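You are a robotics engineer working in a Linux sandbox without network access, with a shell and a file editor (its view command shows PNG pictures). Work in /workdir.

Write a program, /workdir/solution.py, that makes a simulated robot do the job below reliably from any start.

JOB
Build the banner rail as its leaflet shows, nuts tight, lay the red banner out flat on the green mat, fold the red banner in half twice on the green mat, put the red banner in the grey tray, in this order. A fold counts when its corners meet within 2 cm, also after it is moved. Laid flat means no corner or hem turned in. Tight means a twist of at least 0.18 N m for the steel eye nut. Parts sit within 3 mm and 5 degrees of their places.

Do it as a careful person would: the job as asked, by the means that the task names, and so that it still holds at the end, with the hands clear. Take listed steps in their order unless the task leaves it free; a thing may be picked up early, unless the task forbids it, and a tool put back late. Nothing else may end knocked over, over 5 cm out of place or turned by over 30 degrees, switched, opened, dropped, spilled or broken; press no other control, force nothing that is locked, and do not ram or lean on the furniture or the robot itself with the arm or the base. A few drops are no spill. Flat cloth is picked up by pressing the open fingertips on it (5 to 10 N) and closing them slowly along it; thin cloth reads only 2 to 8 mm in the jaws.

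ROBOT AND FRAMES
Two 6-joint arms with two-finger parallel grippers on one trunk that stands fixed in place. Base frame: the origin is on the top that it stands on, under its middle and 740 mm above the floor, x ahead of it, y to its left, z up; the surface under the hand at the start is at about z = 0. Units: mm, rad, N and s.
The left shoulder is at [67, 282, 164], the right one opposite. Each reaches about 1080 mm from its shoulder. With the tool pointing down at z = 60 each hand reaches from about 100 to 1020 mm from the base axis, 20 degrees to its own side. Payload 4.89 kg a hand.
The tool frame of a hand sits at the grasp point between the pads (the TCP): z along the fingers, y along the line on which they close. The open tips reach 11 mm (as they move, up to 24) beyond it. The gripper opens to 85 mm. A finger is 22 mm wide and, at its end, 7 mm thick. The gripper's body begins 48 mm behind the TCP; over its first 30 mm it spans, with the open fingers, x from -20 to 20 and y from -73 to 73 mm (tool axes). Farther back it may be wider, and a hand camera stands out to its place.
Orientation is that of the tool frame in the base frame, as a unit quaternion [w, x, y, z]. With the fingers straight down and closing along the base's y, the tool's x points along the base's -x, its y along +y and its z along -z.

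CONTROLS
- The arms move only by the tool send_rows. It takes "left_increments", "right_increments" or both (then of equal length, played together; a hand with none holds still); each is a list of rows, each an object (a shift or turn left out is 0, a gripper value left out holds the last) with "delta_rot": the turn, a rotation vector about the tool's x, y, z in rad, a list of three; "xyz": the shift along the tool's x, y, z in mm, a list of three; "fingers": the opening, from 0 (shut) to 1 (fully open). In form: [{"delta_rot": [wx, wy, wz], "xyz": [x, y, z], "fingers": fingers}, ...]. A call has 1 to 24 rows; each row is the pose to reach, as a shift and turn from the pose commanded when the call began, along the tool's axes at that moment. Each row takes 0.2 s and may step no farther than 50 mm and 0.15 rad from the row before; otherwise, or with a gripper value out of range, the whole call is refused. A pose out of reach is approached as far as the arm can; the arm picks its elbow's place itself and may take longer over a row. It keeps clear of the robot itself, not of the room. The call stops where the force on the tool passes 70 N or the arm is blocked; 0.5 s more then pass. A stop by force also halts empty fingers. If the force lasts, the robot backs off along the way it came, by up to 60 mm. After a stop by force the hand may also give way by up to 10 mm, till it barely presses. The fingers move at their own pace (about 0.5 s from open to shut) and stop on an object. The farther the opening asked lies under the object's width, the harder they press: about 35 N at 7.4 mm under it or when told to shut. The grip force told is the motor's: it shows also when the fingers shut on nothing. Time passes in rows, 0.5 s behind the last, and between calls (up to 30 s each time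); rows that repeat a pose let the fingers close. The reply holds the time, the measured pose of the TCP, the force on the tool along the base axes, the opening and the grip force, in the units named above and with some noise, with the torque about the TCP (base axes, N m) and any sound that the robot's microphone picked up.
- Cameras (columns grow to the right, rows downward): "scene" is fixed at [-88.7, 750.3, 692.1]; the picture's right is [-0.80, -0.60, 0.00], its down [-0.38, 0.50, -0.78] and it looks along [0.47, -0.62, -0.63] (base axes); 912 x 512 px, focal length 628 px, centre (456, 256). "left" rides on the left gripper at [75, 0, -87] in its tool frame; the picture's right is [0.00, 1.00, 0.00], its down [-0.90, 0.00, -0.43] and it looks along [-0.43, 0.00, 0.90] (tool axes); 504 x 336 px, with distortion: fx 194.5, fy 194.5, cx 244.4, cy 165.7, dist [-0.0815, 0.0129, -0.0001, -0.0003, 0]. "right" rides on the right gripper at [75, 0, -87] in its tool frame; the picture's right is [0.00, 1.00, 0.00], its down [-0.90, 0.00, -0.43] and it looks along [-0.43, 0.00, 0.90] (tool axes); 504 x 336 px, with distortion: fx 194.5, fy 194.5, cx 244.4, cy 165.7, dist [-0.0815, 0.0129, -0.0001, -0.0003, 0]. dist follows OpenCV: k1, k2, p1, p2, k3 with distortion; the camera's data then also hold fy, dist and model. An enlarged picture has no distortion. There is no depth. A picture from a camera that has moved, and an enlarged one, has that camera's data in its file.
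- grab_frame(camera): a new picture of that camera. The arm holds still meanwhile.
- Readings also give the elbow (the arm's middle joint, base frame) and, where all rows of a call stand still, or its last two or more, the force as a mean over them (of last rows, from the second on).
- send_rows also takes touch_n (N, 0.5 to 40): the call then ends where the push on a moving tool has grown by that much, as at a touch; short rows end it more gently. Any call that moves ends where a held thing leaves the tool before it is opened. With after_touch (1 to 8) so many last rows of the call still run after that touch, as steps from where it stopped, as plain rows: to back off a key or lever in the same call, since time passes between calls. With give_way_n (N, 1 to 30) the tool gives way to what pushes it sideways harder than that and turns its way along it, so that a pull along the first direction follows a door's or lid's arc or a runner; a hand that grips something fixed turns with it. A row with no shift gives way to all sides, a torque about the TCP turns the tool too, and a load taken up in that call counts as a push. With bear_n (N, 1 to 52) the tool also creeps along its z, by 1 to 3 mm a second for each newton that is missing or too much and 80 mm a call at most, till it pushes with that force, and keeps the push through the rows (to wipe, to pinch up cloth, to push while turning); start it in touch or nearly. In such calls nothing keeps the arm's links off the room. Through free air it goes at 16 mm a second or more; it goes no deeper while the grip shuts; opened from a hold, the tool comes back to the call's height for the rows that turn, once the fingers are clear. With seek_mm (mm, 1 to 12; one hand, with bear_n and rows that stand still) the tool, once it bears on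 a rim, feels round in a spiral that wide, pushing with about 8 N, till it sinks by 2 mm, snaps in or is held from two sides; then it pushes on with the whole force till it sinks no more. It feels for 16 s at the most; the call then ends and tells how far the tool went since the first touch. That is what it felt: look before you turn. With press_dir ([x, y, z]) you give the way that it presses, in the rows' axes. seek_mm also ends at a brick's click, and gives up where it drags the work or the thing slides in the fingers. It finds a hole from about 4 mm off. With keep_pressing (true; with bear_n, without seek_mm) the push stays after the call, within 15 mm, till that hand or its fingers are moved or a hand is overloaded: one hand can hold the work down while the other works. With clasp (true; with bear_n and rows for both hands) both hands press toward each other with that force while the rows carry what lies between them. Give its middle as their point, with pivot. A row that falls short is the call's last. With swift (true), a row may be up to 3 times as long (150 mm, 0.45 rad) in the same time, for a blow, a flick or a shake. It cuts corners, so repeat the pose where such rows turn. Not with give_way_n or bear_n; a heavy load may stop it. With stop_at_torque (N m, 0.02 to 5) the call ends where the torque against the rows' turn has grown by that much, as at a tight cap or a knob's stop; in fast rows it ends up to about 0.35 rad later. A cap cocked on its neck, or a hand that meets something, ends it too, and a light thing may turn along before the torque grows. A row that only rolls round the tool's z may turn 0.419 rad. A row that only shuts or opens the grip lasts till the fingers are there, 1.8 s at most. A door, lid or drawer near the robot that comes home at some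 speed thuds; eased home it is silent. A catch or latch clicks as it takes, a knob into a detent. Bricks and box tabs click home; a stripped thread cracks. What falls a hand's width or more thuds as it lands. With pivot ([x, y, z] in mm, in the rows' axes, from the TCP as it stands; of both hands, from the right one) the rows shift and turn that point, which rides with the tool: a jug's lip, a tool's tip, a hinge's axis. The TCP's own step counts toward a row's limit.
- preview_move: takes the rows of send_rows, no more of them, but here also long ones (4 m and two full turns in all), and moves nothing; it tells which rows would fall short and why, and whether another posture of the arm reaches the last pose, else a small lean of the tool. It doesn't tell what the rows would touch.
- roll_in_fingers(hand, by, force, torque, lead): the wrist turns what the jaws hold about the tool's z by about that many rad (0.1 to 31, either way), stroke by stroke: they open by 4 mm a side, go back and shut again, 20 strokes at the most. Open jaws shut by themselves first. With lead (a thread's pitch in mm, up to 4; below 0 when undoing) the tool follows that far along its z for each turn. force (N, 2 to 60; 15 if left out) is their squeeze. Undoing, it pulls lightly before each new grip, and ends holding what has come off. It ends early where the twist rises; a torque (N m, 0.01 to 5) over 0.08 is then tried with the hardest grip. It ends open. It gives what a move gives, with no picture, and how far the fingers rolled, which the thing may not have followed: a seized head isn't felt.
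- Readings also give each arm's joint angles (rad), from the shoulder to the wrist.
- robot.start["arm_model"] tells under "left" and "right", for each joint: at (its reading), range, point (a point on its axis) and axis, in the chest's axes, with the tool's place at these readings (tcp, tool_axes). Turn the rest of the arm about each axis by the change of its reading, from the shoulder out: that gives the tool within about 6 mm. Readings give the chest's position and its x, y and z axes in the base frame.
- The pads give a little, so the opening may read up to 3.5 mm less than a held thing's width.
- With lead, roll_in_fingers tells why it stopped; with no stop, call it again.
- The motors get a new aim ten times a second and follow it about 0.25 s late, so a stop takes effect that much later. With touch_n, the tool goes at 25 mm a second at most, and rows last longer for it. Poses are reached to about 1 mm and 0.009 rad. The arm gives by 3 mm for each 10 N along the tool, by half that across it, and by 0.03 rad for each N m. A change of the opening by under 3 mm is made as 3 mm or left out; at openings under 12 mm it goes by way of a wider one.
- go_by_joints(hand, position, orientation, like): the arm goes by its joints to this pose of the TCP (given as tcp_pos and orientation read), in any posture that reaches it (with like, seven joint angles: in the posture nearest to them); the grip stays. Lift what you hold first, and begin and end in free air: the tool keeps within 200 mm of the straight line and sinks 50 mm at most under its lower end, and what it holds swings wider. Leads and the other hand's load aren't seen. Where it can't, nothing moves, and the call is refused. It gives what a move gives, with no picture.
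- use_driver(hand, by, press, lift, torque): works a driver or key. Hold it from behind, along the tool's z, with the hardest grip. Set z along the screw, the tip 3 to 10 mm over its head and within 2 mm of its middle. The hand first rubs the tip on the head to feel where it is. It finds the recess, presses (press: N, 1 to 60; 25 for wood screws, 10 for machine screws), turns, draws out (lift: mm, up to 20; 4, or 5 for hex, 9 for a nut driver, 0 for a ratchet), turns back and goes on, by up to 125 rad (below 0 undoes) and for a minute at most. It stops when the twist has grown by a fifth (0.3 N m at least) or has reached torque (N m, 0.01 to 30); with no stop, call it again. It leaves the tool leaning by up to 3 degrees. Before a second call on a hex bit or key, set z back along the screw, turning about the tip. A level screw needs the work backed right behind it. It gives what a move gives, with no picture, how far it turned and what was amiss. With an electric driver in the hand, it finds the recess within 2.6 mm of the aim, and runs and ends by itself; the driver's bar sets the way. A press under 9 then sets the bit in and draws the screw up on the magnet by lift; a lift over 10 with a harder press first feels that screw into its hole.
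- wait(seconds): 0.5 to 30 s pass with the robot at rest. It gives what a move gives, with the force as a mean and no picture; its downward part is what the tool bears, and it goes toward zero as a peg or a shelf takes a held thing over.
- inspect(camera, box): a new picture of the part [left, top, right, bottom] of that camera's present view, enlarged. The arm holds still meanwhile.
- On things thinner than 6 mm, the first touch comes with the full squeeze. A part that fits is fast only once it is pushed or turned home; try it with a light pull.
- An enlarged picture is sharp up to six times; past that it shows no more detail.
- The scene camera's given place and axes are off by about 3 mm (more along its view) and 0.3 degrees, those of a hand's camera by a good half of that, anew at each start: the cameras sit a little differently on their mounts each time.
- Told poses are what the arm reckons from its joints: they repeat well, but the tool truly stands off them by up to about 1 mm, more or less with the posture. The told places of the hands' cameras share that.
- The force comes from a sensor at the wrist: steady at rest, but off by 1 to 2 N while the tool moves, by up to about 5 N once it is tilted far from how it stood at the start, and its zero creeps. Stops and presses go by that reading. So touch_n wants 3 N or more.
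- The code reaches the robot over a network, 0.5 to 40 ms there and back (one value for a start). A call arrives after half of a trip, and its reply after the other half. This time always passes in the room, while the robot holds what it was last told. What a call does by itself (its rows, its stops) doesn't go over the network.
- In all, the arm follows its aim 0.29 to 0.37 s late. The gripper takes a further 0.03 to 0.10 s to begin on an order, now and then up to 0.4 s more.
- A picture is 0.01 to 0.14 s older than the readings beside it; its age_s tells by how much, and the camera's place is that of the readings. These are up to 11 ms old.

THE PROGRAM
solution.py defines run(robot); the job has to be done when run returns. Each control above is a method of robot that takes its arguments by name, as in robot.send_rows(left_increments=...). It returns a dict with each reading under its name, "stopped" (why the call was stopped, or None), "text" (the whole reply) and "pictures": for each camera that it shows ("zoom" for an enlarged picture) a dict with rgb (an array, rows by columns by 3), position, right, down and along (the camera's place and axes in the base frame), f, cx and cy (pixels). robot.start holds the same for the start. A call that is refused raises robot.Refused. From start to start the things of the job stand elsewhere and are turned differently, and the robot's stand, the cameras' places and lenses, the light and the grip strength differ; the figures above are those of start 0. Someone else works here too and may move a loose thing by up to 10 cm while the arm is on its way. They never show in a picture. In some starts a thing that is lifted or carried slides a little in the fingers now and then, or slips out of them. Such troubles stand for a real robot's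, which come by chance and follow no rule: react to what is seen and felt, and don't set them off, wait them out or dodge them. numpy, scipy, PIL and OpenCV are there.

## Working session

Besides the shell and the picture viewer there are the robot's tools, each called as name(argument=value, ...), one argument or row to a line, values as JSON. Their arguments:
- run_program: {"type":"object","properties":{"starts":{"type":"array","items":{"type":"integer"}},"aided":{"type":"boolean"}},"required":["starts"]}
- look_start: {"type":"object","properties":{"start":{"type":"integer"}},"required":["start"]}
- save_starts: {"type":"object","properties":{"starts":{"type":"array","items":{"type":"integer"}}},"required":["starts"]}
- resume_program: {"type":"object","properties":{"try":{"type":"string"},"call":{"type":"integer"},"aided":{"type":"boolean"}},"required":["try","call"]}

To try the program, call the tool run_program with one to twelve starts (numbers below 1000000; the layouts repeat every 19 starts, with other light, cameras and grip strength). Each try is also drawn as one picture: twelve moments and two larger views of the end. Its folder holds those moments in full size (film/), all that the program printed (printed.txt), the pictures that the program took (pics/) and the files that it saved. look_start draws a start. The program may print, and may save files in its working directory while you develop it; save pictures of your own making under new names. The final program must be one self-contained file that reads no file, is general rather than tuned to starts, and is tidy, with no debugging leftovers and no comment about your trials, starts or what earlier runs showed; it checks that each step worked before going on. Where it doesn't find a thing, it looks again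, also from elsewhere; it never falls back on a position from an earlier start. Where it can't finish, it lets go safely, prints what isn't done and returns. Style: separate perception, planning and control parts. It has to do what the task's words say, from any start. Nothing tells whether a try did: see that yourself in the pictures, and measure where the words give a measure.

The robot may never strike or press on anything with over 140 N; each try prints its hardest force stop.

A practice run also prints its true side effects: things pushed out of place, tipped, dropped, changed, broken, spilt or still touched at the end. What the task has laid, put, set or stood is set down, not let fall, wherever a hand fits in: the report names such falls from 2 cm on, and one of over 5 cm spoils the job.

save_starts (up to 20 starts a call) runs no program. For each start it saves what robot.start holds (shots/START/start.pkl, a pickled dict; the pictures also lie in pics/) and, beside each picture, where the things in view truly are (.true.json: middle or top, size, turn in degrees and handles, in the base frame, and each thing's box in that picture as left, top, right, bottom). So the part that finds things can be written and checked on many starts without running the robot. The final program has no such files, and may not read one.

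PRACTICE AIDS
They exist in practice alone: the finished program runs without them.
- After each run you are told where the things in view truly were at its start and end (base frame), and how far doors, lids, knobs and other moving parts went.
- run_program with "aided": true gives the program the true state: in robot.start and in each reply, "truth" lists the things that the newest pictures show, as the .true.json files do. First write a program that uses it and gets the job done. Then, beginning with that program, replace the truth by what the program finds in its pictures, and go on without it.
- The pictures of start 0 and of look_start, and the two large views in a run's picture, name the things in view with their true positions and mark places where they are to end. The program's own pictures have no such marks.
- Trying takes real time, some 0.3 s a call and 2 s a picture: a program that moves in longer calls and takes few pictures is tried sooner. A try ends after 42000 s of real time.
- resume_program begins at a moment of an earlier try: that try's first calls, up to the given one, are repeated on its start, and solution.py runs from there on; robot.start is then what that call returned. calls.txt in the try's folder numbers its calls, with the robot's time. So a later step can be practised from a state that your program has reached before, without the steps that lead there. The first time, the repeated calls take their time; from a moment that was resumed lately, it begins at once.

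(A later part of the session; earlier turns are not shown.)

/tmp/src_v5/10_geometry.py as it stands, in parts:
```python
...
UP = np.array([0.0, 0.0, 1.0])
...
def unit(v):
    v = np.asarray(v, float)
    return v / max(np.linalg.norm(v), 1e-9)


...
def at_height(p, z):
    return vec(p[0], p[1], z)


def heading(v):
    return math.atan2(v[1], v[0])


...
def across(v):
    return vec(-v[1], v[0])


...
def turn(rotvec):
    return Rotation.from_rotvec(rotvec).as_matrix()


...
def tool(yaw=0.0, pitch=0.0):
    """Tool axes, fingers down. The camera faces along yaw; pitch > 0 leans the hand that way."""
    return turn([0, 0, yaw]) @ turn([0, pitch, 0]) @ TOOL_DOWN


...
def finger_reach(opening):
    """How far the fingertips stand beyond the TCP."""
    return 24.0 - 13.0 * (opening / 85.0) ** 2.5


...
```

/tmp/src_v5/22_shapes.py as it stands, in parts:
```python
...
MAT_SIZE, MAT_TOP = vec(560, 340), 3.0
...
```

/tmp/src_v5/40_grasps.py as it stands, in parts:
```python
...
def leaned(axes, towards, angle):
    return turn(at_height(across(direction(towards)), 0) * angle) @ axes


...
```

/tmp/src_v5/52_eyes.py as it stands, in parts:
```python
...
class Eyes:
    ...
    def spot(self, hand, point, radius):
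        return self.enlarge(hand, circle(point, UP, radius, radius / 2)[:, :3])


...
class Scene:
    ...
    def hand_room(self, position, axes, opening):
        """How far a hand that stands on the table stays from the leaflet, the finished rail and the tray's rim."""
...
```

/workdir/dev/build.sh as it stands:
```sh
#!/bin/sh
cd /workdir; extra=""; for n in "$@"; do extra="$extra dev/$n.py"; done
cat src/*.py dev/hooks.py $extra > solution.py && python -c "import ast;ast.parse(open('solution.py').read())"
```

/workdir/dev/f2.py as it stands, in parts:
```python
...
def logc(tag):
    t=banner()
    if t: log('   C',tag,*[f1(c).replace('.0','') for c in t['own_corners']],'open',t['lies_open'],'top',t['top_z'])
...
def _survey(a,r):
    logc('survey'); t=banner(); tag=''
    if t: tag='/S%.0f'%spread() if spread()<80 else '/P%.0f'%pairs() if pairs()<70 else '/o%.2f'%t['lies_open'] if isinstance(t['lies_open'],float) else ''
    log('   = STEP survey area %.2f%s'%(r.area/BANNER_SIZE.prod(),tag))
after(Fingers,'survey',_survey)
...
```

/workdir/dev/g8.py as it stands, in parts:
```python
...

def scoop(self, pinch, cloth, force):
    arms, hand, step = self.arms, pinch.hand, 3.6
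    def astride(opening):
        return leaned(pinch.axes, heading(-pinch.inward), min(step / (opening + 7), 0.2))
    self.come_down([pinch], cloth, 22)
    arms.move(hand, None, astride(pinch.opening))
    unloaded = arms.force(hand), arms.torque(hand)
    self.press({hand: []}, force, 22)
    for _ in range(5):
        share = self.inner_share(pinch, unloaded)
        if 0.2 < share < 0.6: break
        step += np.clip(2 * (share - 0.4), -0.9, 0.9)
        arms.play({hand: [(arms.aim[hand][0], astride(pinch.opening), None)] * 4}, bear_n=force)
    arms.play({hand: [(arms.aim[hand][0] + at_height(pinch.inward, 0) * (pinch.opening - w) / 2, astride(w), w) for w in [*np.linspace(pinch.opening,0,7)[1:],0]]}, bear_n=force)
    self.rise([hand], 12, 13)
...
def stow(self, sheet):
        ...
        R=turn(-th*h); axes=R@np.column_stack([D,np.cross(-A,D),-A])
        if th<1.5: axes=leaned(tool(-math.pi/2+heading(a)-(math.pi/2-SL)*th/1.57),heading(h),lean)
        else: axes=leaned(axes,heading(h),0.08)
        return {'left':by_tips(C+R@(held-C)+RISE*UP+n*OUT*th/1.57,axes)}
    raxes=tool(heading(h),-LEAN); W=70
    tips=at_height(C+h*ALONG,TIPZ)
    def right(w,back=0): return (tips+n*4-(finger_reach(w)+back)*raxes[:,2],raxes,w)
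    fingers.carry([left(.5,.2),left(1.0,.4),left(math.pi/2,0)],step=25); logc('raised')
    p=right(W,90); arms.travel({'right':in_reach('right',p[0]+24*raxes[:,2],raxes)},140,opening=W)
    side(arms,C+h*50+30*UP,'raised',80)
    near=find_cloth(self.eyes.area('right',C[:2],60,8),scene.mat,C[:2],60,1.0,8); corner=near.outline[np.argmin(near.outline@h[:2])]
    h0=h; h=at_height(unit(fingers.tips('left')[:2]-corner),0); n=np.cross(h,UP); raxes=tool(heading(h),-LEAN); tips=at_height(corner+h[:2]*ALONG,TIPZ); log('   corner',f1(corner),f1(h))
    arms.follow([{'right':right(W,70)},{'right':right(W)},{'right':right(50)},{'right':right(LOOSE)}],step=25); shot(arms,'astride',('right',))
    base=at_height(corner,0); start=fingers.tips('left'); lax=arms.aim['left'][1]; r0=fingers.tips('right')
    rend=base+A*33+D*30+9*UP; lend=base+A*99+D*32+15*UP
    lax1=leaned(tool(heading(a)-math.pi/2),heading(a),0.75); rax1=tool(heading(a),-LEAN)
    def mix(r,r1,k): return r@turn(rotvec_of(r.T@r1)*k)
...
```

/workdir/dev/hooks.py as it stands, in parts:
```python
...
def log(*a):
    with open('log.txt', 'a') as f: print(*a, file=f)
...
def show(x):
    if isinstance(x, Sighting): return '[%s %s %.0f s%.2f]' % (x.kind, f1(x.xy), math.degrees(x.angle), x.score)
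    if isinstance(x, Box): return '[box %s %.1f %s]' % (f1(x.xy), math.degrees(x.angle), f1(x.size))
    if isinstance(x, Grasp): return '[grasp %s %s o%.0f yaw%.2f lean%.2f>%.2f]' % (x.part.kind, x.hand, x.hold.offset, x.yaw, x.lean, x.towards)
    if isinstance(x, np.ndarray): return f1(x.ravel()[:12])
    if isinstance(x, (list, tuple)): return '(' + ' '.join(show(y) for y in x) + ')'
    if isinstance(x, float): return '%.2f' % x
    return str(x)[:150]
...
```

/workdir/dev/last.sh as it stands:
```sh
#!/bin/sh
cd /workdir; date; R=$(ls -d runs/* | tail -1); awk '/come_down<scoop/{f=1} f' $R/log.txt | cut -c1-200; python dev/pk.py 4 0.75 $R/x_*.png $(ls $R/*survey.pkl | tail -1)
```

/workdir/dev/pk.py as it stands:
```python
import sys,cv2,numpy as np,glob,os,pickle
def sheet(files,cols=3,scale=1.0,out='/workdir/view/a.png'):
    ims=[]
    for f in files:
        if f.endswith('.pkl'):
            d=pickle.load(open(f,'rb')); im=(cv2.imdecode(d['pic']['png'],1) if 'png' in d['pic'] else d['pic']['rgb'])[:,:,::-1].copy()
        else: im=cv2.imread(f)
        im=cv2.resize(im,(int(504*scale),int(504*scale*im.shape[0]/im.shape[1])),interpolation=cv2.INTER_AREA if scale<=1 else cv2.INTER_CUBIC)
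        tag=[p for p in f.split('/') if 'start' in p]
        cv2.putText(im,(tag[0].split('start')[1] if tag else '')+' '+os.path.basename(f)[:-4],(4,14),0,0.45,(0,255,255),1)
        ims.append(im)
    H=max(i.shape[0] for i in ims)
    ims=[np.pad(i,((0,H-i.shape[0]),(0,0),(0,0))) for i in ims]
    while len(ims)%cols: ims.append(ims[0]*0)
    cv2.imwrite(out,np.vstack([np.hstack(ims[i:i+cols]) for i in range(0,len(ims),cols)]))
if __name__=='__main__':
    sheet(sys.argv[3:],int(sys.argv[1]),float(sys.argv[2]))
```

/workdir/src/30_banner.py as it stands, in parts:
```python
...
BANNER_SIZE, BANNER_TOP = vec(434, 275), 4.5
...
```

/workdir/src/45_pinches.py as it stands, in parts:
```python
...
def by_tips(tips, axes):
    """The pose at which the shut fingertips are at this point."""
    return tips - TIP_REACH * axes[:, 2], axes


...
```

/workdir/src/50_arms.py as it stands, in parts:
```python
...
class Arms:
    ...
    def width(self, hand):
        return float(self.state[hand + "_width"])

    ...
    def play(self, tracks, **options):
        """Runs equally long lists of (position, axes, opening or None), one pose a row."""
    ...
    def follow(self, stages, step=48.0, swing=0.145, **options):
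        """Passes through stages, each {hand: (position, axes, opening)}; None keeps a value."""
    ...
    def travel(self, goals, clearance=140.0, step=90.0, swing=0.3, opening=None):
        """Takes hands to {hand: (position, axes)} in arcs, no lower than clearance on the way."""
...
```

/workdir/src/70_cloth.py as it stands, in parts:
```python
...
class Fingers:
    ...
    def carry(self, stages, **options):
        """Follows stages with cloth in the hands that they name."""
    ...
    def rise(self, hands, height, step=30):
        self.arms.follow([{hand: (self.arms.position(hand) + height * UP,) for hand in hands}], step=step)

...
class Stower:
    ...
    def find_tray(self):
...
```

```bash
cd /workdir; for r in 038 039; do for d in runs/${r}_start*; do echo -n "$(basename $d) "; grep -E "= (VAR|STOW|WID|END|STEP.*/S|share)" $d/log.txt | sed 's/   = //; s/STEP survey area //' | tr '\n' ' '; echo; done; done; awk '/= STOW/{f=1} f' runs/039_start202/log.txt | cut -c1-200
```

```text
038_start153 VAR3 
038_start155 VAR2 
038_start164 VAR3 
038_start165 VAR3 
038_start166 VAR0 
038_start167 VAR3 
038_start169 VAR2 0.27/S12 STOW END/S79 0.23/S79 
038_start172 VAR2 
038_start183 VAR1 0.27/S10 STOW END/S93 
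038_start184 VAR3 0.27/S18 STOW END/S117 
038_start185 VAR3 
038_start186 VAR3 0.27/S18 STOW END/S109 
039_start191 VAR0 0.27/S16 STOW share 0.60 WID2.3 END/S68 
039_start193 VAR0 
039_start202 VAR0 0.27/S25 STOW share 1.58 share 0.84 share 0.55 WID3.2 END/S26 
039_start203 VAR2 
039_start204 VAR3 
039_start205 VAR1 0.26/S22 STOW share 0.76 share 0.50 WID3.6 
039_start207 VAR3 0.27/S23 STOW share 0.68 WID13.0 END/S173 
039_start210 VAR2 0.27/S15 STOW share 0.94 share 0.38 WID6.7 END/S43 
039_start212 VAR1 
039_start221 VAR2 0.28/S29 STOW share 2.93 share 0.60 WID7.7 END/S42 
039_start224 VAR3 0.27/S27 STOW share 0.39 WID6.8 END/S30 
039_start226 VAR2 0.27/S14 STOW share 0.78 share 0.62 WID7.2 END/S29 
   = STOW
94 151.2 look_over<find_tray  l(401.7,292.2,279.3) F(0.7,-0.6,0.2) T0.02 j-0.02 w43.9 r(437.4,-576.7,339.6) F(-0.4,0.5,-0.3) T-0.02 j-0.73 w44.3 
95   pic 022_find_tray
96 154.5 come_over<come_down  l(401.5,292.2,279.3) F(0.4,-0.4,0.4) T0.00 j-0.02 w54.0 r(285.8,28.6,98.4) F(0.1,-0.1,0.3) T-0.01 j-2.31 w54.4 
   C v (246,-176,7) (261,-179,4) (260,-181,6) (238,-169,4) open 0.27 top 24.0
97   pic 023_expect_unmoved
98 155.6 come_down<scoop  r(285.9,28.2,44.3) F(-0.4,-0.1,0.6) T0.00 j-2.31 w54.4 
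   C v (246,-176,7) (261,-179,4) (260,-181,6) (238,-169,4) open 0.27 top 24.0
99 156.4 scoop<stow  r(286.7,28.1,44.6) F(0.1,-0.4,-0.2) T-0.02 j-2.29 w54.4 
   C v (246,-176,7) (261,-179,4) (260,-181,6) (238,-169,4) open 0.27 top 24.0
100 159.2 press<scoop bear_n=9 r(286.2,27.6,24.7) F(-0.8,0.1,4.2) T-0.05 j-2.29 w55.1 
   C v (246,-176,7) (261,-179,4) (260,-181,6) (238,-169,4) open 0.27 top 24.0
   = share 1.58
101 160.6 scoop<stow bear_n=9 r(286.3,27.7,24.8) F(-2.2,0.2,8.7) T0.00 j-2.29 w54.7 
   C v (246,-176,7) (261,-179,4) (260,-181,6) (238,-169,4) open 0.27 top 24.0
   = share 0.84
102 162.1 scoop<stow bear_n=9 r(286.3,27.8,25.0) F(-2.6,1.0,8.8) T0.01 j-2.29 w54.7 
   C v (246,-176,7) (261,-179,4) (260,-181,6) (238,-169,4) open 0.27 top 24.0
   = share 0.55
103 164.1 scoop<stow bear_n=9 r(287.1,1.7,29.4) F(-0.4,1.4,6.2) T0.00 j-2.28 w3.6 
   C v (242,-175,7) (258,-179,4) (257,-181,6) (235,-169,4) open 0.24 top 43.0
104 165.3 rise<scoop  r(286.6,1.3,54.1) F(-0.4,-0.1,0.0) T-0.02 j-2.28 w3.2 
   C v (242,-176,7) (257,-180,4) (256,-182,6) (235,-170,4) open 0.23 top 68.0
   = WID3.2
105 168.4 carry<stow  r(287.4,-173.1,283.9) F(0.1,0.8,-0.7) T-0.02 j-2.73 w3.2 
   C v (224,-185,89) (247,-162,63) (219,-172,82) (226,-175,88) open 0.07 top 297.0
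106 171.4 stow<step  r(338.5,-560.8,282.8) F(0.2,0.3,-0.1) T0.03 j-2.52 w3.2 
   C v (310,-501,88) (333,-523,61) (319,-499,79) (315,-508,84) open 0.07 top 295.0
107   pic 024_stow
108 176.5 carry<stow  r(498.2,-542.8,40.2) F(-0.8,-1.4,1.4) T-0.04 j-2.12 w3.2 
   C v (307,-509,7) (306,-527,5) (309,-501,5) (307,-512,6) open 0.25 top 51.0
   C laid (307,-509,7) (306,-527,5) (309,-501,5) (307,-512,6) open 0.25 top 51.0
109 178.6 draw_off<stow  r(517.5,-541.1,112.1) F(0.5,-0.6,-1.3) T-0.03 j-2.10 w38.5 
   C v (307,-509,7) (306,-527,5) (309,-501,5) (307,-512,6) open 0.26 top 44.0
110 180.6 look_over<survey  l(401.7,292.1,280.3) F(0.2,-0.8,1.3) T0.01 j-0.02 w43.9 r(447.7,-580.4,299.5) F(0.1,0.4,-0.3) T-0.01 j-0.71 w44.3 
111   pic 025_survey
   C tray (307,-509,7) (306,-527,5) (309,-501,5) (307,-512,6) open 0.26 top 44.0
   = END/S26
Traceback (most recent call last):
  File "solution.py", line 2616, in run
    try: go(robot)
         ~~^^^^^^^
  File "solution.py", line 2700, in go
    BannerJob(arms,eyes,scene).do(); log('DONE')
    ~~~~~~~~~~~~~~~~~~~~~~~~~~~~~^^
  File "solution.py", line 2491, in do
    if self.step():
       ~~~~~~~~~^^
  File "solution.py", line 2505, in step
    return self.is_stowed()
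           ~~~~~~~~~~~~~~^^
  File "solution.py", line 2515, in is_stowed
    cloth = self.stower.survey()
  File "solution.py", line 2647, in _w
    r=f0(*a,**k); fn(a,r); return r
                  ~~^^^^^
  File "solution.py", line 2709, in _end
    def _end(a,r): raise SystemError('end')
                   ^^^^^^^^^^^^^^^^^^^^^^^^
SystemError: end

real 1814.7825164794922
```

```bash
cd /workdir; for s in 210 221 224 226 205; do echo == $s; awk '/= STOW/{f=1} f' runs/039_start$s/log.txt | grep -A1 -E "come_down<scoop|rise<scoop|carry<stow|look_over<survey" | grep -v "^--" | cut -c1-130; done; python dev/pk.py 4 0.75 runs/039_start{210,221,224,226}/x_*scoop_right.png runs/039_start{210,221,224,226}/x_*laid_right.png
```

```text
== 210
106 165.8 come_down<scoop  r(312.6,17.0,40.5) F(-0.3,0.1,0.3) T0.02 j-2.34 w70.3 
   C v (255,-177,11) (251,-174,4) (246,-175,6) (245,-166,7) open 0.27 top 22.0
111 174.3 rise<scoop  r(312.5,-18.1,53.9) F(0.0,-1.3,0.2) T0.00 j-2.31 w6.7 
   C v (249,-184,11) (248,-186,4) (243,-186,6) (243,-178,7) open 0.22 top 66.0
112 177.5 carry<stow  r(308.9,-193.3,283.9) F(-0.1,-0.4,-0.3) T0.01 j-2.80 w6.7 
   C v (237,-207,103) (266,-199,71) (244,-200,80) (239,-204,103) open 0.06 top 297.0
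115 186.0 carry<stow  r(490.9,-537.5,39.7) F(-0.3,-0.5,-0.5) T0.00 j-1.94 w6.5 
   C v (328,-454,12) (307,-484,5) (319,-452,5) (333,-449,6) open 0.24 top 51.0
117 190.2 look_over<survey  l(403.2,339.1,280.2) F(-0.2,-0.3,0.0) T-0.01 j-0.15 w44.4 r(437.3,-536.0,300.5) F(0.3,-0.4,0.0) T0.00 
118   pic 027_survey
== 221
85 143.4 come_down<scoop  r(289.5,19.6,41.1) F(0.3,-1.3,1.3) T0.00 j-2.36 w70.4 
   C v (244,-180,6) (263,-179,4) (262,-179,6) (235,-170,4) open 0.27 top 21.0
90 152.0 rise<scoop  r(291.2,-15.4,54.1) F(0.8,-1.1,0.4) T-0.02 j-2.33 w7.7 
   C v (244,-186,5) (267,-189,4) (266,-190,6) (237,-181,4) open 0.24 top 62.0
91 155.1 carry<stow  r(297.3,-190.3,283.7) F(1.2,-0.8,0.7) T0.01 j-2.83 w7.7 
   C v (229,-226,106) (260,-182,76) (247,-191,82) (225,-195,109) open 0.07 top 293.0
94 163.4 carry<stow  r(492.6,-558.2,39.4) F(0.4,-0.8,0.5) T0.00 j-2.15 w6.7 
   C v (316,-507,6) (306,-548,5) (304,-525,5) (319,-508,5) open 0.24 top 47.0
96 167.6 look_over<survey  l(398.3,289.8,279.9) F(0.0,-0.2,-0.5) T-0.01 j-0.01 w44.8 r(441.1,-581.1,299.8) F(0.8,-0.9,1.1) T-0.01 
97   pic 021_survey
== 224
77 131.6 come_down<scoop  r(299.3,15.0,40.7) F(0.3,-0.5,0.3) T0.02 j-2.35 w70.4 
   C v (245,-179,13) (259,-179,4) (260,-178,10) (235,-169,4) open 0.26 top 25.0
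81 138.8 rise<scoop  r(300.6,-18.9,53.5) F(0.5,-0.3,-0.4) T0.00 j-2.32 w6.8 
   C v (245,-188,12) (262,-193,4) (263,-192,10) (237,-182,4) open 0.22 top 63.0
82 142.0 carry<stow  r(299.2,-193.2,284.1) F(0.3,0.4,-0.8) T0.01 j-2.80 w6.8 
   C v (239,-215,99) (267,-197,73) (253,-206,83) (242,-193,101) open 0.07 top 298.0
85 149.8 carry<stow  r(560.3,-496.1,40.4) F(0.8,0.0,0.1) T-0.01 j-2.09 w6.4 
   C v (377,-474,8) (374,-502,5) (369,-487,8) (380,-472,5) open 0.24 top 51.0
87 154.3 look_over<survey  l(398.8,338.2,280.1) F(-0.1,0.1,-0.1) T-0.01 j-0.15 w44.4 r(511.3,-527.7,300.2) F(0.6,-0.9,-0.5) T0.00 
88   pic 019_survey
== 226
95 158.8 come_down<scoop  r(311.8,16.1,40.5) F(0.1,0.0,0.1) T0.02 j-2.38 w70.5 
   C v (256,-178,14) (252,-175,7) (250,-177,9) (247,-168,9) open 0.27 top 22.0
100 167.1 rise<scoop  r(312.3,-18.7,54.4) F(0.0,-0.2,-1.0) T-0.03 j-2.35 w7.2 
   C v (254,-187,12) (253,-190,7) (251,-192,9) (247,-182,8) open 0.22 top 74.0
101 170.3 carry<stow  r(314.7,-193.9,283.4) F(-0.2,0.0,-0.3) T-0.01 j-2.84 w6.8 
   C v (243,-220,102) (265,-214,76) (249,-218,82) (248,-216,101) open 0.07 top 299.0
104 178.0 carry<stow  r(570.0,-478.9,40.2) F(0.0,0.3,-1.3) T0.06 j-2.17 w6.5 
   C v (386,-478,12) (383,-493,5) (374,-481,10) (389,-467,8) open 0.24 top 54.0
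106 182.5 look_over<survey  l(403.9,338.9,279.6) F(-0.4,-0.4,-0.1) T-0.02 j-0.16 w44.5 r(525.7,-521.9,300.2) F(-0.2,0.9,-0.6) T-0.
107   pic 023_survey
== 205
110 182.2 come_down<scoop  r(291.5,23.5,44.5) F(0.3,0.0,0.6) T0.00 j-2.33 w54.4 
   C v (253,-179,11) (257,-180,4) (259,-180,9) (241,-168,11) open 0.26 top 30.0
115 191.3 rise<scoop  r(293.0,-3.2,53.0) F(0.4,0.0,-1.1) T-0.05 j-2.29 w3.6 
   C v (253,-184,11) (256,-184,4) (257,-184,8) (240,-173,11) open 0.24 top 68.0
116 194.5 carry<stow  r(293.9,-177.9,283.8) F(-0.1,-0.1,-0.6) T-0.05 j-2.76 w3.6 
   C v (224,-202,92) (222,-185,88) (221,-194,91) (221,-200,97) open 0.06 top 301.0
119 202.6 carry<stow  r(561.7,-481.5,40.5) F(-0.5,-0.1,0.2) T0.01 j-2.03 w3.1 
   C v (368,-456,14) (370,-454,5) (374,-437,14) (371,-451,13) open 0.25 top 54.0
```

View /workdir/view/a.png

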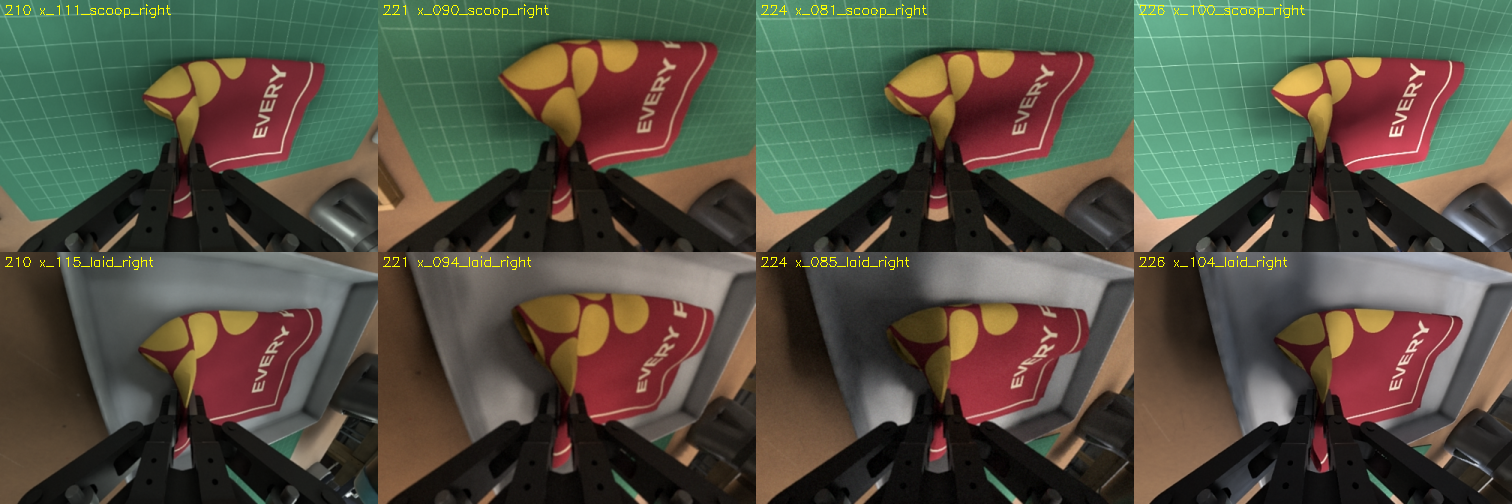

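```bash
cd /workdir; cp dev/g8.py dev/g8_048.py; cat src/10_geometry.py | sed -n 1,121p | grep -n "def \|^[A-Z_]* =" ; cat src/52_eyes.py | sed -n 1,60p; grep -n "def leaned" -A8 src/*.py;  grep -n "def finger_reach" -A5 src/*.py; grep -n "def tool" -A6 src/*.py; grep -n "def hand_room" -A22 src/*.py; grep -n "^mat" runs/039_start191/log.txt; grep -n "def find_leaflet" -A22 src/*.py
```

```text
13:UP = np.array([0.0, 0.0, 1.0])
14:TOOL_DOWN = np.diag([-1.0, 1.0, -1.0])
15:HANDS = ("left", "right")
26:def vec(*values):
30:def unit(v):
35:def norm(v):
39:def at_height(p, z):
43:def heading(v):
47:def direction(angle):
51:def across(v):
55:def wrap(angle, period=2 * math.pi):
59:def turn(rotvec):
63:def rotvec_of(matrix):
67:def tool(yaw=0.0, pitch=0.0):
72:def other(hand):
77:ARM_BASE = {"left": vec(60, 420), "right": vec(60, -420)}
78:WRIST_SIDE = {"left": -1.0, "right": 1.0}
82:def finger_reach(opening):
87:def arm_heading(hand, position, axes=TOOL_DOWN):
93:def split_yaw(axes):
100:def wrist_roll(hand, position, axes):
104:def swing_path(hand, start, end, count=12):
120:def leveled(axes):

# ======================================================================================
# Control: looking round
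# ======================================================================================

class Eyes:
    """Takes pictures with the hand cameras."""

    def __init__(self, arms):
        self.arms = arms
        self.mount = {hand: np.zeros(6) for hand in HANDS}
        self.sample = {hand: (self.whole(hand), arms.position(hand), arms.axes(hand)) for hand in HANDS}

    def whole(self, hand):
        return View(self.arms.call("grab_frame", camera=hand)["pictures"][hand], self.mount[hand])

    def pixels_of(self, hand, points):
        """Where points lie in the hand camera's present view."""
        view, position, axes = self.sample[hand]
        return view.project((points - self.arms.position(hand)) @ self.arms.axes(hand) @ axes.T + position)

    def enlarge(self, hand, points):
        pixels = self.pixels_of(hand, np.array(points, float))
        size = np.array(self.sample[hand][0].rgb.shape[1::-1])
        low = np.clip(pixels.min(0), 0, size - 40)
        high = np.clip(pixels.max(0), low + 30, size)
        picture = self.arms.call("inspect", camera=hand, box=[*low.tolist(), *high.tolist()])["pictures"]["zoom"]
        return View(picture, self.mount[hand])

    def area(self, hand, centre, half, z=0.0):
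        return self.enlarge(hand, [at_height(centre + half * vec(i, j), z) for i in (-1, 1) for j in (-1, 1)])

    def spot(self, hand, point, radius):
        return self.enlarge(hand, circle(point, UP, radius, radius / 2)[:, :3])


PART_RADII = {"flat spacer": 9.0, "tipped spacer": 11.0, "lying nut": 20.0, "standing nut": 15.0}


class Scene:
    """What has been seen on the table; posts are the tops of mounted nuts, missed the grasps that failed."""

    def __init__(self):
        self.mat = self.rail = self.strip = self.leaflet = self.tray = self.overview = None
        self.parts, self.posts, self.missed = [], [], []

    def floor_at(self, xy):
        return MAT_TOP if self.mat.outside(xy) < 0 else 0.0

    def covered(self):
        """The ground that the rail in its cradle and the loose strip take up."""
        boxes = [Box(self.rail.xy, self.rail.angle, RAIL_SIZE + (16, 16))] if self.rail else []
        return boxes + ([Box(self.strip.xy, self.strip.angle, STRIP_SIZE)] if self.strip else [])

    def hand_room(self, position, axes, opening):
        """How far a hand that stands on the table stays from the leaflet, the finished rail and the tray's rim."""
        body, tips = (position + points @ axes.T for points in (HAND_CORNERS, fingertip_corners(opening + 16)))
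        gaps = [leaflet_clearance(self.leaflet, position, axes), body[:, 2].min() - MAT_TOP]
        if self.rail:
            cradle = self.covered()[0]
src/40_grasps.py:47:def leaned(axes, towards, angle):
src/40_grasps.py-48-    return turn(at_height(across(direction(towards)), 0) * angle) @ axes
src/40_grasps.py-49-
src/40_grasps.py-50-
src/40_grasps.py-51-def reach_margin(hand, position, axes):
src/40_grasps.py-52-    """How far a pose lies within the ring round the arm's base in which the wrist can be."""
src/40_grasps.py-53-    radius = norm((position - WRIST_TO_TCP * axes[:, 2])[:2] - ARM_BASE[hand])
src/40_grasps.py-54-    return min(radius - 268.0, 903.0 - radius)
src/40_grasps.py-55-
src/10_geometry.py:82:def finger_reach(opening):
src/10_geometry.py-83-    """How far the fingertips stand beyond the TCP."""
src/10_geometry.py-84-    return 24.0 - 13.0 * (opening / 85.0) ** 2.5
src/10_geometry.py-85-
src/10_geometry.py-86-
src/10_geometry.py-87-def arm_heading(hand, position, axes=TOOL_DOWN):
src/10_geometry.py:67:def tool(yaw=0.0, pitch=0.0):
src/10_geometry.py-68-    """Tool axes, fingers down. The camera faces along yaw; pitch > 0 leans the hand that way."""
src/10_geometry.py-69-    return turn([0, 0, yaw]) @ turn([0, pitch, 0]) @ TOOL_DOWN
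src/10_geometry.py-70-
src/10_geometry.py-71-
src/10_geometry.py-72-def other(hand):
src/10_geometry.py-73-    return "right" if hand == "left" else "left"
src/52_eyes.py:55:    def hand_room(self, position, axes, opening):
src/52_eyes.py-56-        """How far a hand that stands on the table stays from the leaflet, the finished rail and the tray's rim."""
src/52_eyes.py-57-        body, tips = (position + points @ axes.T for points in (HAND_CORNERS, fingertip_corners(opening + 16)))
src/52_eyes.py-58-        gaps = [leaflet_clearance(self.leaflet, position, axes), body[:, 2].min() - MAT_TOP]
src/52_eyes.py-59-        if self.rail:
src/52_eyes.py-60-            cradle = self.covered()[0]
src/52_eyes.py-61-            gaps += [np.maximum(cradle.outside(body), body[:, 2] - 85).min(), cradle.outside(tips).min()]
src/52_eyes.py-62-        if self.tray:
src/52_eyes.py-63-            gaps += [np.maximum(self.tray.outside(body), body[:, 2] - TRAY_RIM).min() - 4,
src/52_eyes.py-64-                     max(self.tray.outside(tips).min(), -self.tray.outside(tips).max() - 4)]
src/52_eyes.py-65-        return min(gaps)
src/52_eyes.py-66-
src/52_eyes.py-67-    def ground_room(self, points):
src/52_eyes.py-68-        """How far points on the table lie from what stands round the mat."""
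src/52_eyes.py-69-        boxes = self.covered() + [box for box in (self.leaflet, self.tray) if box]
src/52_eyes.py-70-        return np.min([box.outside(points) for box in boxes], 0)
src/52_eyes.py-71-
src/52_eyes.py-72-    def rail_is_clear_of(self, part):
src/52_eyes.py-73-        return self.rail is None or self.rail.outside(part.xy) > 0
src/52_eyes.py-74-
src/52_eyes.py-75-    def room_at(self, points, wanted):
src/52_eyes.py-76-        """How far the points are from all things but the wanted one."""
src/52_eyes.py-77-        gaps = [box.outside(points).min() for box in self.covered() if norm(box.xy - wanted.xy) > 10]
6:mat [box (376.0,-98.0) 90.0 (560.0,340.0)] tray [box (390.6,-532.9) -6.0 (322.0,222.0)]
src/24_find.py:38:def find_leaflet(view, mat):
src/24_find.py-39-    """The ground under the leaflet's stand, which rises from the box's near side; None if unseen."""
src/24_find.py-40-    plan = Plan(view, mat.xy + vec(250, 250), vec(200, 400), 0.0, 2.0)
src/24_find.py-41-    hues, grey, light = plan.colours()
src/24_find.py-42-    paper = morph(plan.seen & (grey > 0.5) & (light > 0.2) & (np.abs(hues) < 0.3), cv2.MORPH_CLOSE, 4)
src/24_find.py-43-    paper = largest(morph(paper, cv2.MORPH_OPEN, 11))
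src/24_find.py-44-    rows = np.flatnonzero(paper.any(1))
src/24_find.py-45-    if len(rows) < 60:
src/24_find.py-46-        return None
src/24_find.py-47-    front = plan.point(np.c_[paper.argmax(1)[rows], rows])
src/24_find.py-48-    front = front[front[:, 0] < np.percentile(front[:, 0], 30) + 15]
src/24_find.py-49-    dx, dy, x, y = cv2.fitLine(front.astype(np.float32), cv2.DIST_L1, 0, 0.01, 0.01).ravel()
src/24_find.py-50-    edge = Box((x, y), wrap(math.atan2(dy, dx) - math.pi / 2, math.pi) + math.pi / 2, (0, 0))
src/24_find.py-51-    span = edge.local(front)[:, 0]
src/24_find.py-52-    return Box(edge.point((span.max() + span.min()) / 2, -LEAFLET_DEPTH / 2), edge.angle,
src/24_find.py-53-               (np.ptp(span) + 20, LEAFLET_DEPTH))
src/24_find.py-54-
src/24_find.py-55-
src/24_find.py-56-def find_bar(views, z, size, bright):
src/24_find.py-57-    """The best match for a long grey bar, bright or dark, whose top lies at this height."""
src/24_find.py-58-    pitch, total, count = 2.5, 0.0, 0.0
src/24_find.py-59-    for view in views:
src/24_find.py-60-        plan = Plan(view, vec(330, 150), 560, z, pitch)
```

```bash
cd /workdir; python - <<'E'
s=open('dev/g8_047.py').read()
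head=s[:s.index('def scoop(')]
body='''
def zoom(arms,eyes,hand,point,radius,tag,flip=False):
    v=eyes.spot(hand,point,radius); im=np.asarray(v.rgb)[...,::-1]
    cv2.imwrite('x_%03d_%s.png'%(CALLN[0],tag),im[::-1,::-1] if flip else im)
SL=1.0; RISE=4; ALONG=30; TIPZ=11; LEAN=0.2; OUT=0; TH=0.75; DEEP=18
def stow(self, sheet):
    fingers, scene, arms, eyes = self.fingers, self.scene, self.arms, self.eyes
    self.find_tray(); log('come_down<scoop', show(scene.leaflet))
    fl,nl,nr,fr=sheet.corners; a=unit(fr-nr); d=across(a); C=at_height(nr,BANNER_TOP+2)
    A,D=at_height(a,0),at_height(d,0)
    lookax=tool(heading(-d),0.85)
    arms.travel({'right':(at_height(fr-d*25-a*30,85),lookax)},140,opening=85)
    zoom(arms,eyes,'right',at_height(fr-a*25,10),40,'profile',True)
    zoom(arms,eyes,'right',at_height(nr+a*25,10),40,'corner',True)
    nose=fr+d*30
    lax=leaned(tool(heading(a)-math.pi/2),heading(a),TH); u=-A*math.cos(TH)+UP*math.sin(TH)
    def shovel(run,w,gap=0.5): return {'left':(at_height(nose-a*run,MAT_TOP+7*math.sin(TH)+gap)+u*w/2-finger_reach(w)*lax[:,2],lax,w)}
    pax=leaned(tool(heading(-d)),heading(-a),0.3); pin=at_height(nose-a*85,MAT_TOP+25)
    log('room',scene.hand_room(*shovel(-14,40)['left']))
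    arms.travel({'left':shovel(-14,40,70)['left'][:2],'right':by_tips(pin+50*UP,pax)},130,opening=40)
    arms.follow([{**shovel(-14,40),'right':(*by_tips(pin-12*UP,pax),0)},{}],step=25)
    arms.play({'right':[(*arms.aim['right'],None)]*5},bear_n=4,keep_pressing=True)
    zoom(arms,eyes,'right',at_height(nose-a*10,10),45,'before')
    arms.follow([shovel(DEEP,40),{}],step=8)
    zoom(arms,eyes,'right',at_height(nose-a*10,10),45,'in')
    arms.follow([shovel(DEEP,w) for w in (28,16,6,0,0)]); log('   = WID%.1f'%arms.width('left'))
    zoom(arms,eyes,'right',at_height(nose-a*10,10),45,'shut')
    fingers.rise(['right'],90)
    held=at_height(nose-a*12,C[2]); h=at_height(a*math.cos(SL)+d*math.sin(SL),0); n=np.cross(h,UP)
    def left(th,lean):
        R=turn(-th*h); axes=R@leaned(tool(heading(a)-math.pi/2),heading(a),lean)
        return {'left':by_tips(C+R@(held-C)+RISE*UP+n*OUT*th/1.57,axes)}
    raxes=tool(heading(h),-LEAN); W=70
    tips=at_height(C+h*ALONG,TIPZ)
    def right(w,back=0): return (tips+n*4-(finger_reach(w)+back)*raxes[:,2],raxes,w)
    fingers.carry([left(.4,.9),left(.9,1.2),left(math.pi/2,1.65)],step=25); logc('raised')
'''
tail=s[s.index("    p=right(W,90); arms.travel"):]
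open('dev/g8.py','w').write(head+body+tail)
E
dev/build.sh f2 g8; cat dev/mk.sh; cat dev/pk.py
```

```text
#!/bin/sh
cd /workdir; for m in "372 -100" "372 -150" "322 -150" "372 -50"; do echo "== $m"; python dev/mock.py $m $1; grep -E "= [A-Z]{3}|WARN|Error|PRINT|DONE|Failed|Mishap|File" /tmp/mock/log.txt | head -40 | cut -c1-150 | sed 's/STEP survey area//; s/   = //' | tr '\n' '|'; echo; done
import sys,cv2,numpy as np,glob,os,pickle
def sheet(files,cols=3,scale=1.0,out='/workdir/view/a.png'):
    ims=[]
    for f in files:
        if f.endswith('.pkl'):
            d=pickle.load(open(f,'rb')); im=(cv2.imdecode(d['pic']['png'],1) if 'png' in d['pic'] else d['pic']['rgb'])[:,:,::-1].copy()
        else: im=cv2.imread(f)
        im=cv2.resize(im,(int(504*scale),int(504*scale*im.shape[0]/im.shape[1])),interpolation=cv2.INTER_AREA if scale<=1 else cv2.INTER_CUBIC)
        tag=[p for p in f.split('/') if 'start' in p]
        cv2.putText(im,(tag[0].split('start')[1] if tag else '')+' '+os.path.basename(f)[:-4],(4,14),0,0.45,(0,255,255),1)
        ims.append(im)
    H=max(i.shape[0] for i in ims)
    ims=[np.pad(i,((0,H-i.shape[0]),(0,0),(0,0))) for i in ims]
    while len(ims)%cols: ims.append(ims[0]*0)
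    cv2.imwrite(out,np.vstack([np.hstack(ims[i:i+cols]) for i in range(0,len(ims),cols)]))
if __name__=='__main__':
    sheet(sys.argv[3:],int(sys.argv[1]),float(sys.argv[2]))
```

resume_program(
  try="039_start191",
  call=72,
  aided=true,
)

```text
start 191: the program ran to its end; ended at 190 s after 40 calls; force stops 0; side effects: none; picture: runs/049_start191/film.png
truly, at the start (base frame, mm): black clamp strip middle [274.0, 326.0, 5.0], turned 2.0 degrees; white nylon spacer middle [481.0, 351.0, 5.0], turned 51.0 degrees; white nylon spacer middle [385.0, 391.0, 5.0], turned -67.0 degrees; steel eye nut middle [201.0, 441.0, 8.0], turned -91.0 degrees; steel eye nut middle [267.0, 393.0, 8.0], turned -107.0 degrees; red banner middle [366.0, -69.0, 24.0], its own corners [[283.0, -182.0, 4.0], [388.0, -138.0, 4.0], [530.0, -93.0, 4.0], [363.0, -4.0, 37.0]], 23% lying open; green mat top [372.0, -100.0, 3.0], turned -90.0 degrees; banner rail leaflet middle [648.0, 215.0, 133.0], turned -91.0 degrees; banner rail middle [372.0, 235.0, 29.0], turned 0.0 degrees
truly, at the end (base frame, mm): black clamp strip middle [274.0, 326.0, 5.0], turned 2.0 degrees; white nylon spacer middle [481.0, 351.0, 5.0], turned 51.0 degrees; white nylon spacer middle [385.0, 391.0, 5.0], turned -67.0 degrees; steel eye nut middle [201.0, 441.0, 8.0], turned -91.0 degrees; steel eye nut middle [267.0, 393.0, 8.0], turned -107.0 degrees; red banner middle [409.0, -532.0, 11.0], its own corners [[494.0, -577.0, 10.0], [508.0, -617.0, 5.0], [512.0, -606.0, 7.0], [511.0, -590.0, 8.0]], 27% lying open; green mat top [372.0, -100.0, 3.0], turned -90.0 degrees; grey tray top [387.0, -535.0, 4.0], turned -96.0 degrees; banner rail middle [372.0, 235.0, 29.0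], turned 0.0 degrees; grey tray middle [387.0, -535.0, 18.0], turned -96.0 degrees; banner rail leaflet middle [648.0, 215.0, 133.0], turned -91.0 degrees
```

```bash
cd /workdir; dev/last.sh
```

```text
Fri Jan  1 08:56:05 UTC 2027
come_down<scoop None
8 136.9 stow<go  r(360.6,-202.2,84.7) F(-0.8,1.2,-0.4) T-0.07 j1.09 w84.8 
   C v (257,-181,9) (249,-173,4) (246,-174,6) (247,-169,7) open 0.26 top 22.0
9   pic 006_zoom
10   pic 007_zoom
room 20.38120023443757
11 140.1 stow<go  l(405.4,-148.5,106.5) F(0.5,0.2,1.3) T0.09 j-1.07 w40.3 r(300.8,-146.2,100.2) F(1.3,-1.4,0.3) T0.06 j2.15 w40.3 
   C v (257,-181,9) (249,-173,4) (246,-174,6) (247,-169,7) open 0.26 top 22.0
12 141.6 stow<go  l(405.5,-148.4,37.5) F(0.6,0.0,1.6) T0.09 j-1.06 w40.3 r(300.5,-146.1,38.3) F(0.9,-1.1,0.4) T0.05 j2.15 w0.0 
   C v (257,-181,9) (249,-173,4) (246,-174,6) (247,-169,7) open 0.26 top 22.0
13 143.2 stow<go bear_n=4 keep_pressing=1 r(302.0,-146.9,33.8) F(0.5,-0.9,0.6) T0.04 j2.15 w0.0 
   C v (257,-181,9) (249,-173,4) (246,-174,6) (247,-169,7) open 0.26 top 22.0
14   pic 008_zoom
15 144.9 stow<go  l(373.9,-148.3,37.7) F(1.3,-0.3,1.1) T0.04 j-1.04 w40.3 
   C v (258,-181,9) (249,-174,4) (246,-174,6) (248,-169,7) open 0.25 top 31.0
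16   pic 009_zoom
17 146.6 stow<go  l(388.5,-148.3,26.7) F(-5.9,0.8,7.2) T0.03 j-1.06 w4.4 
   C v (265,-180,8) (255,-175,4) (252,-176,6) (254,-170,7) open 0.25 top 25.0
   = WID4.4
18   pic 010_zoom
19 147.9 rise<stow  r(305.6,-145.9,116.6) F(1.4,-1.0,0.3) T0.02 j2.15 w0.0 
   C v (272,-188,9) (256,-176,4) (255,-178,6) (259,-175,7) open 0.25 top 25.0
20 150.3 carry<stow  l(310.1,-86.3,124.9) F(-0.1,0.2,-0.7) T0.08 j-1.58 w2.9 
   C v (229,-141,32) (263,-178,5) (269,-180,11) (268,-171,24) open 0.16 top 128.0
   C raised (229,-141,32) (263,-178,5) (269,-180,11) (268,-171,24) open 0.16 top 128.0
21 152.9 stow<go  r(257.3,-170.2,115.0) F(-0.2,0.1,0.1) T0.01 j-0.58 w70.5 
   C v (239,-149,30) (263,-178,4) (269,-181,11) (268,-172,23) open 0.17 top 128.0
22   pic 011_stow
   corner (263.8,-174.7) (0.4,0.9,0.0)
23 154.8 stow<go  r(279.3,-152.5,26.8) F(0.3,-0.7,0.6) T0.04 j-0.73 w70.5 
   C v (245,-152,28) (263,-178,5) (269,-181,11) (268,-172,23) open 0.16 top 128.0
24 166.6 stow<go  r(278.0,-153.8,34.7) F(0.0,0.0,0.1) T-0.01 j-0.73 w4.4 
   C v (277,-152,28) (271,-180,5) (266,-180,14) (268,-172,25) open 0.15 top 128.0
   = WID4.4
   C laid (277,-152,28) (271,-180,5) (266,-180,14) (268,-172,25) open 0.15 top 128.0
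25 168.5 back_off<stow  l(326.7,-67.8,207.7) F(0.3,0.8,-0.4) T0.06 j-1.64 w38.0 
   C v (277,-152,28) (271,-180,5) (266,-180,14) (268,-172,25) open 0.19 top 105.0
   C left off (277,-152,28) (271,-180,5) (266,-180,14) (268,-172,25) open 0.19 top 105.0
26 171.0 stow<go  l(401.6,339.9,280.7) F(0.1,-0.2,-0.1) T0.00 j-0.16 w43.9 
   C v (277,-152,28) (271,-180,5) (266,-180,14) (268,-172,25) open 0.19 top 105.0
27 175.8 carry<stow  r(340.6,19.4,291.7) F(-1.3,1.3,-1.2) T0.11 j0.42 w4.4 
   C v (337,21,287) (293,16,296) (305,19,306) (322,21,303) open 0.06 top 306.0
28 179.9 stow<go  r(329.3,-551.7,290.7) F(-0.1,0.1,0.0) T-0.04 j-1.87 w4.4 
   C v (326,-557,286) (329,-597,295) (329,-587,305) (328,-571,302) open 0.07 top 305.0
29 184.8 carry<stow  r(484.2,-568.4,37.5) F(-0.5,-0.3,-0.4) T-0.02 j-1.75 w4.4 
   C v (480,-573,33) (483,-614,39) (487,-604,50) (485,-588,49) open 0.25 top 50.0
30 187.3 stow<go  r(512.0,-571.5,127.4) F(0.3,0.8,0.4) T-0.04 j-1.74 w38.5 
   C v (494,-577,10) (508,-617,5) (512,-606,7) (511,-590,8) open 0.27 top 45.0
   C off (494,-577,10) (508,-617,5) (512,-606,7) (511,-590,8) open 0.27 top 45.0
31 189.6 look_over<survey  l(401.5,339.9,280.7) F(0.1,-0.1,-0.1) T-0.01 j-0.16 w43.9 r(439.3,-534.1,299.9) F(-0.3,0.0,-0.2) T-0.01 j-0.64 w44.5 
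32   pic 012_survey
   C tray (494,-577,10) (508,-617,5) (512,-606,7) (511,-590,8) open 0.27 top 45.0
   = END/S43
real 725.4498555660248
```

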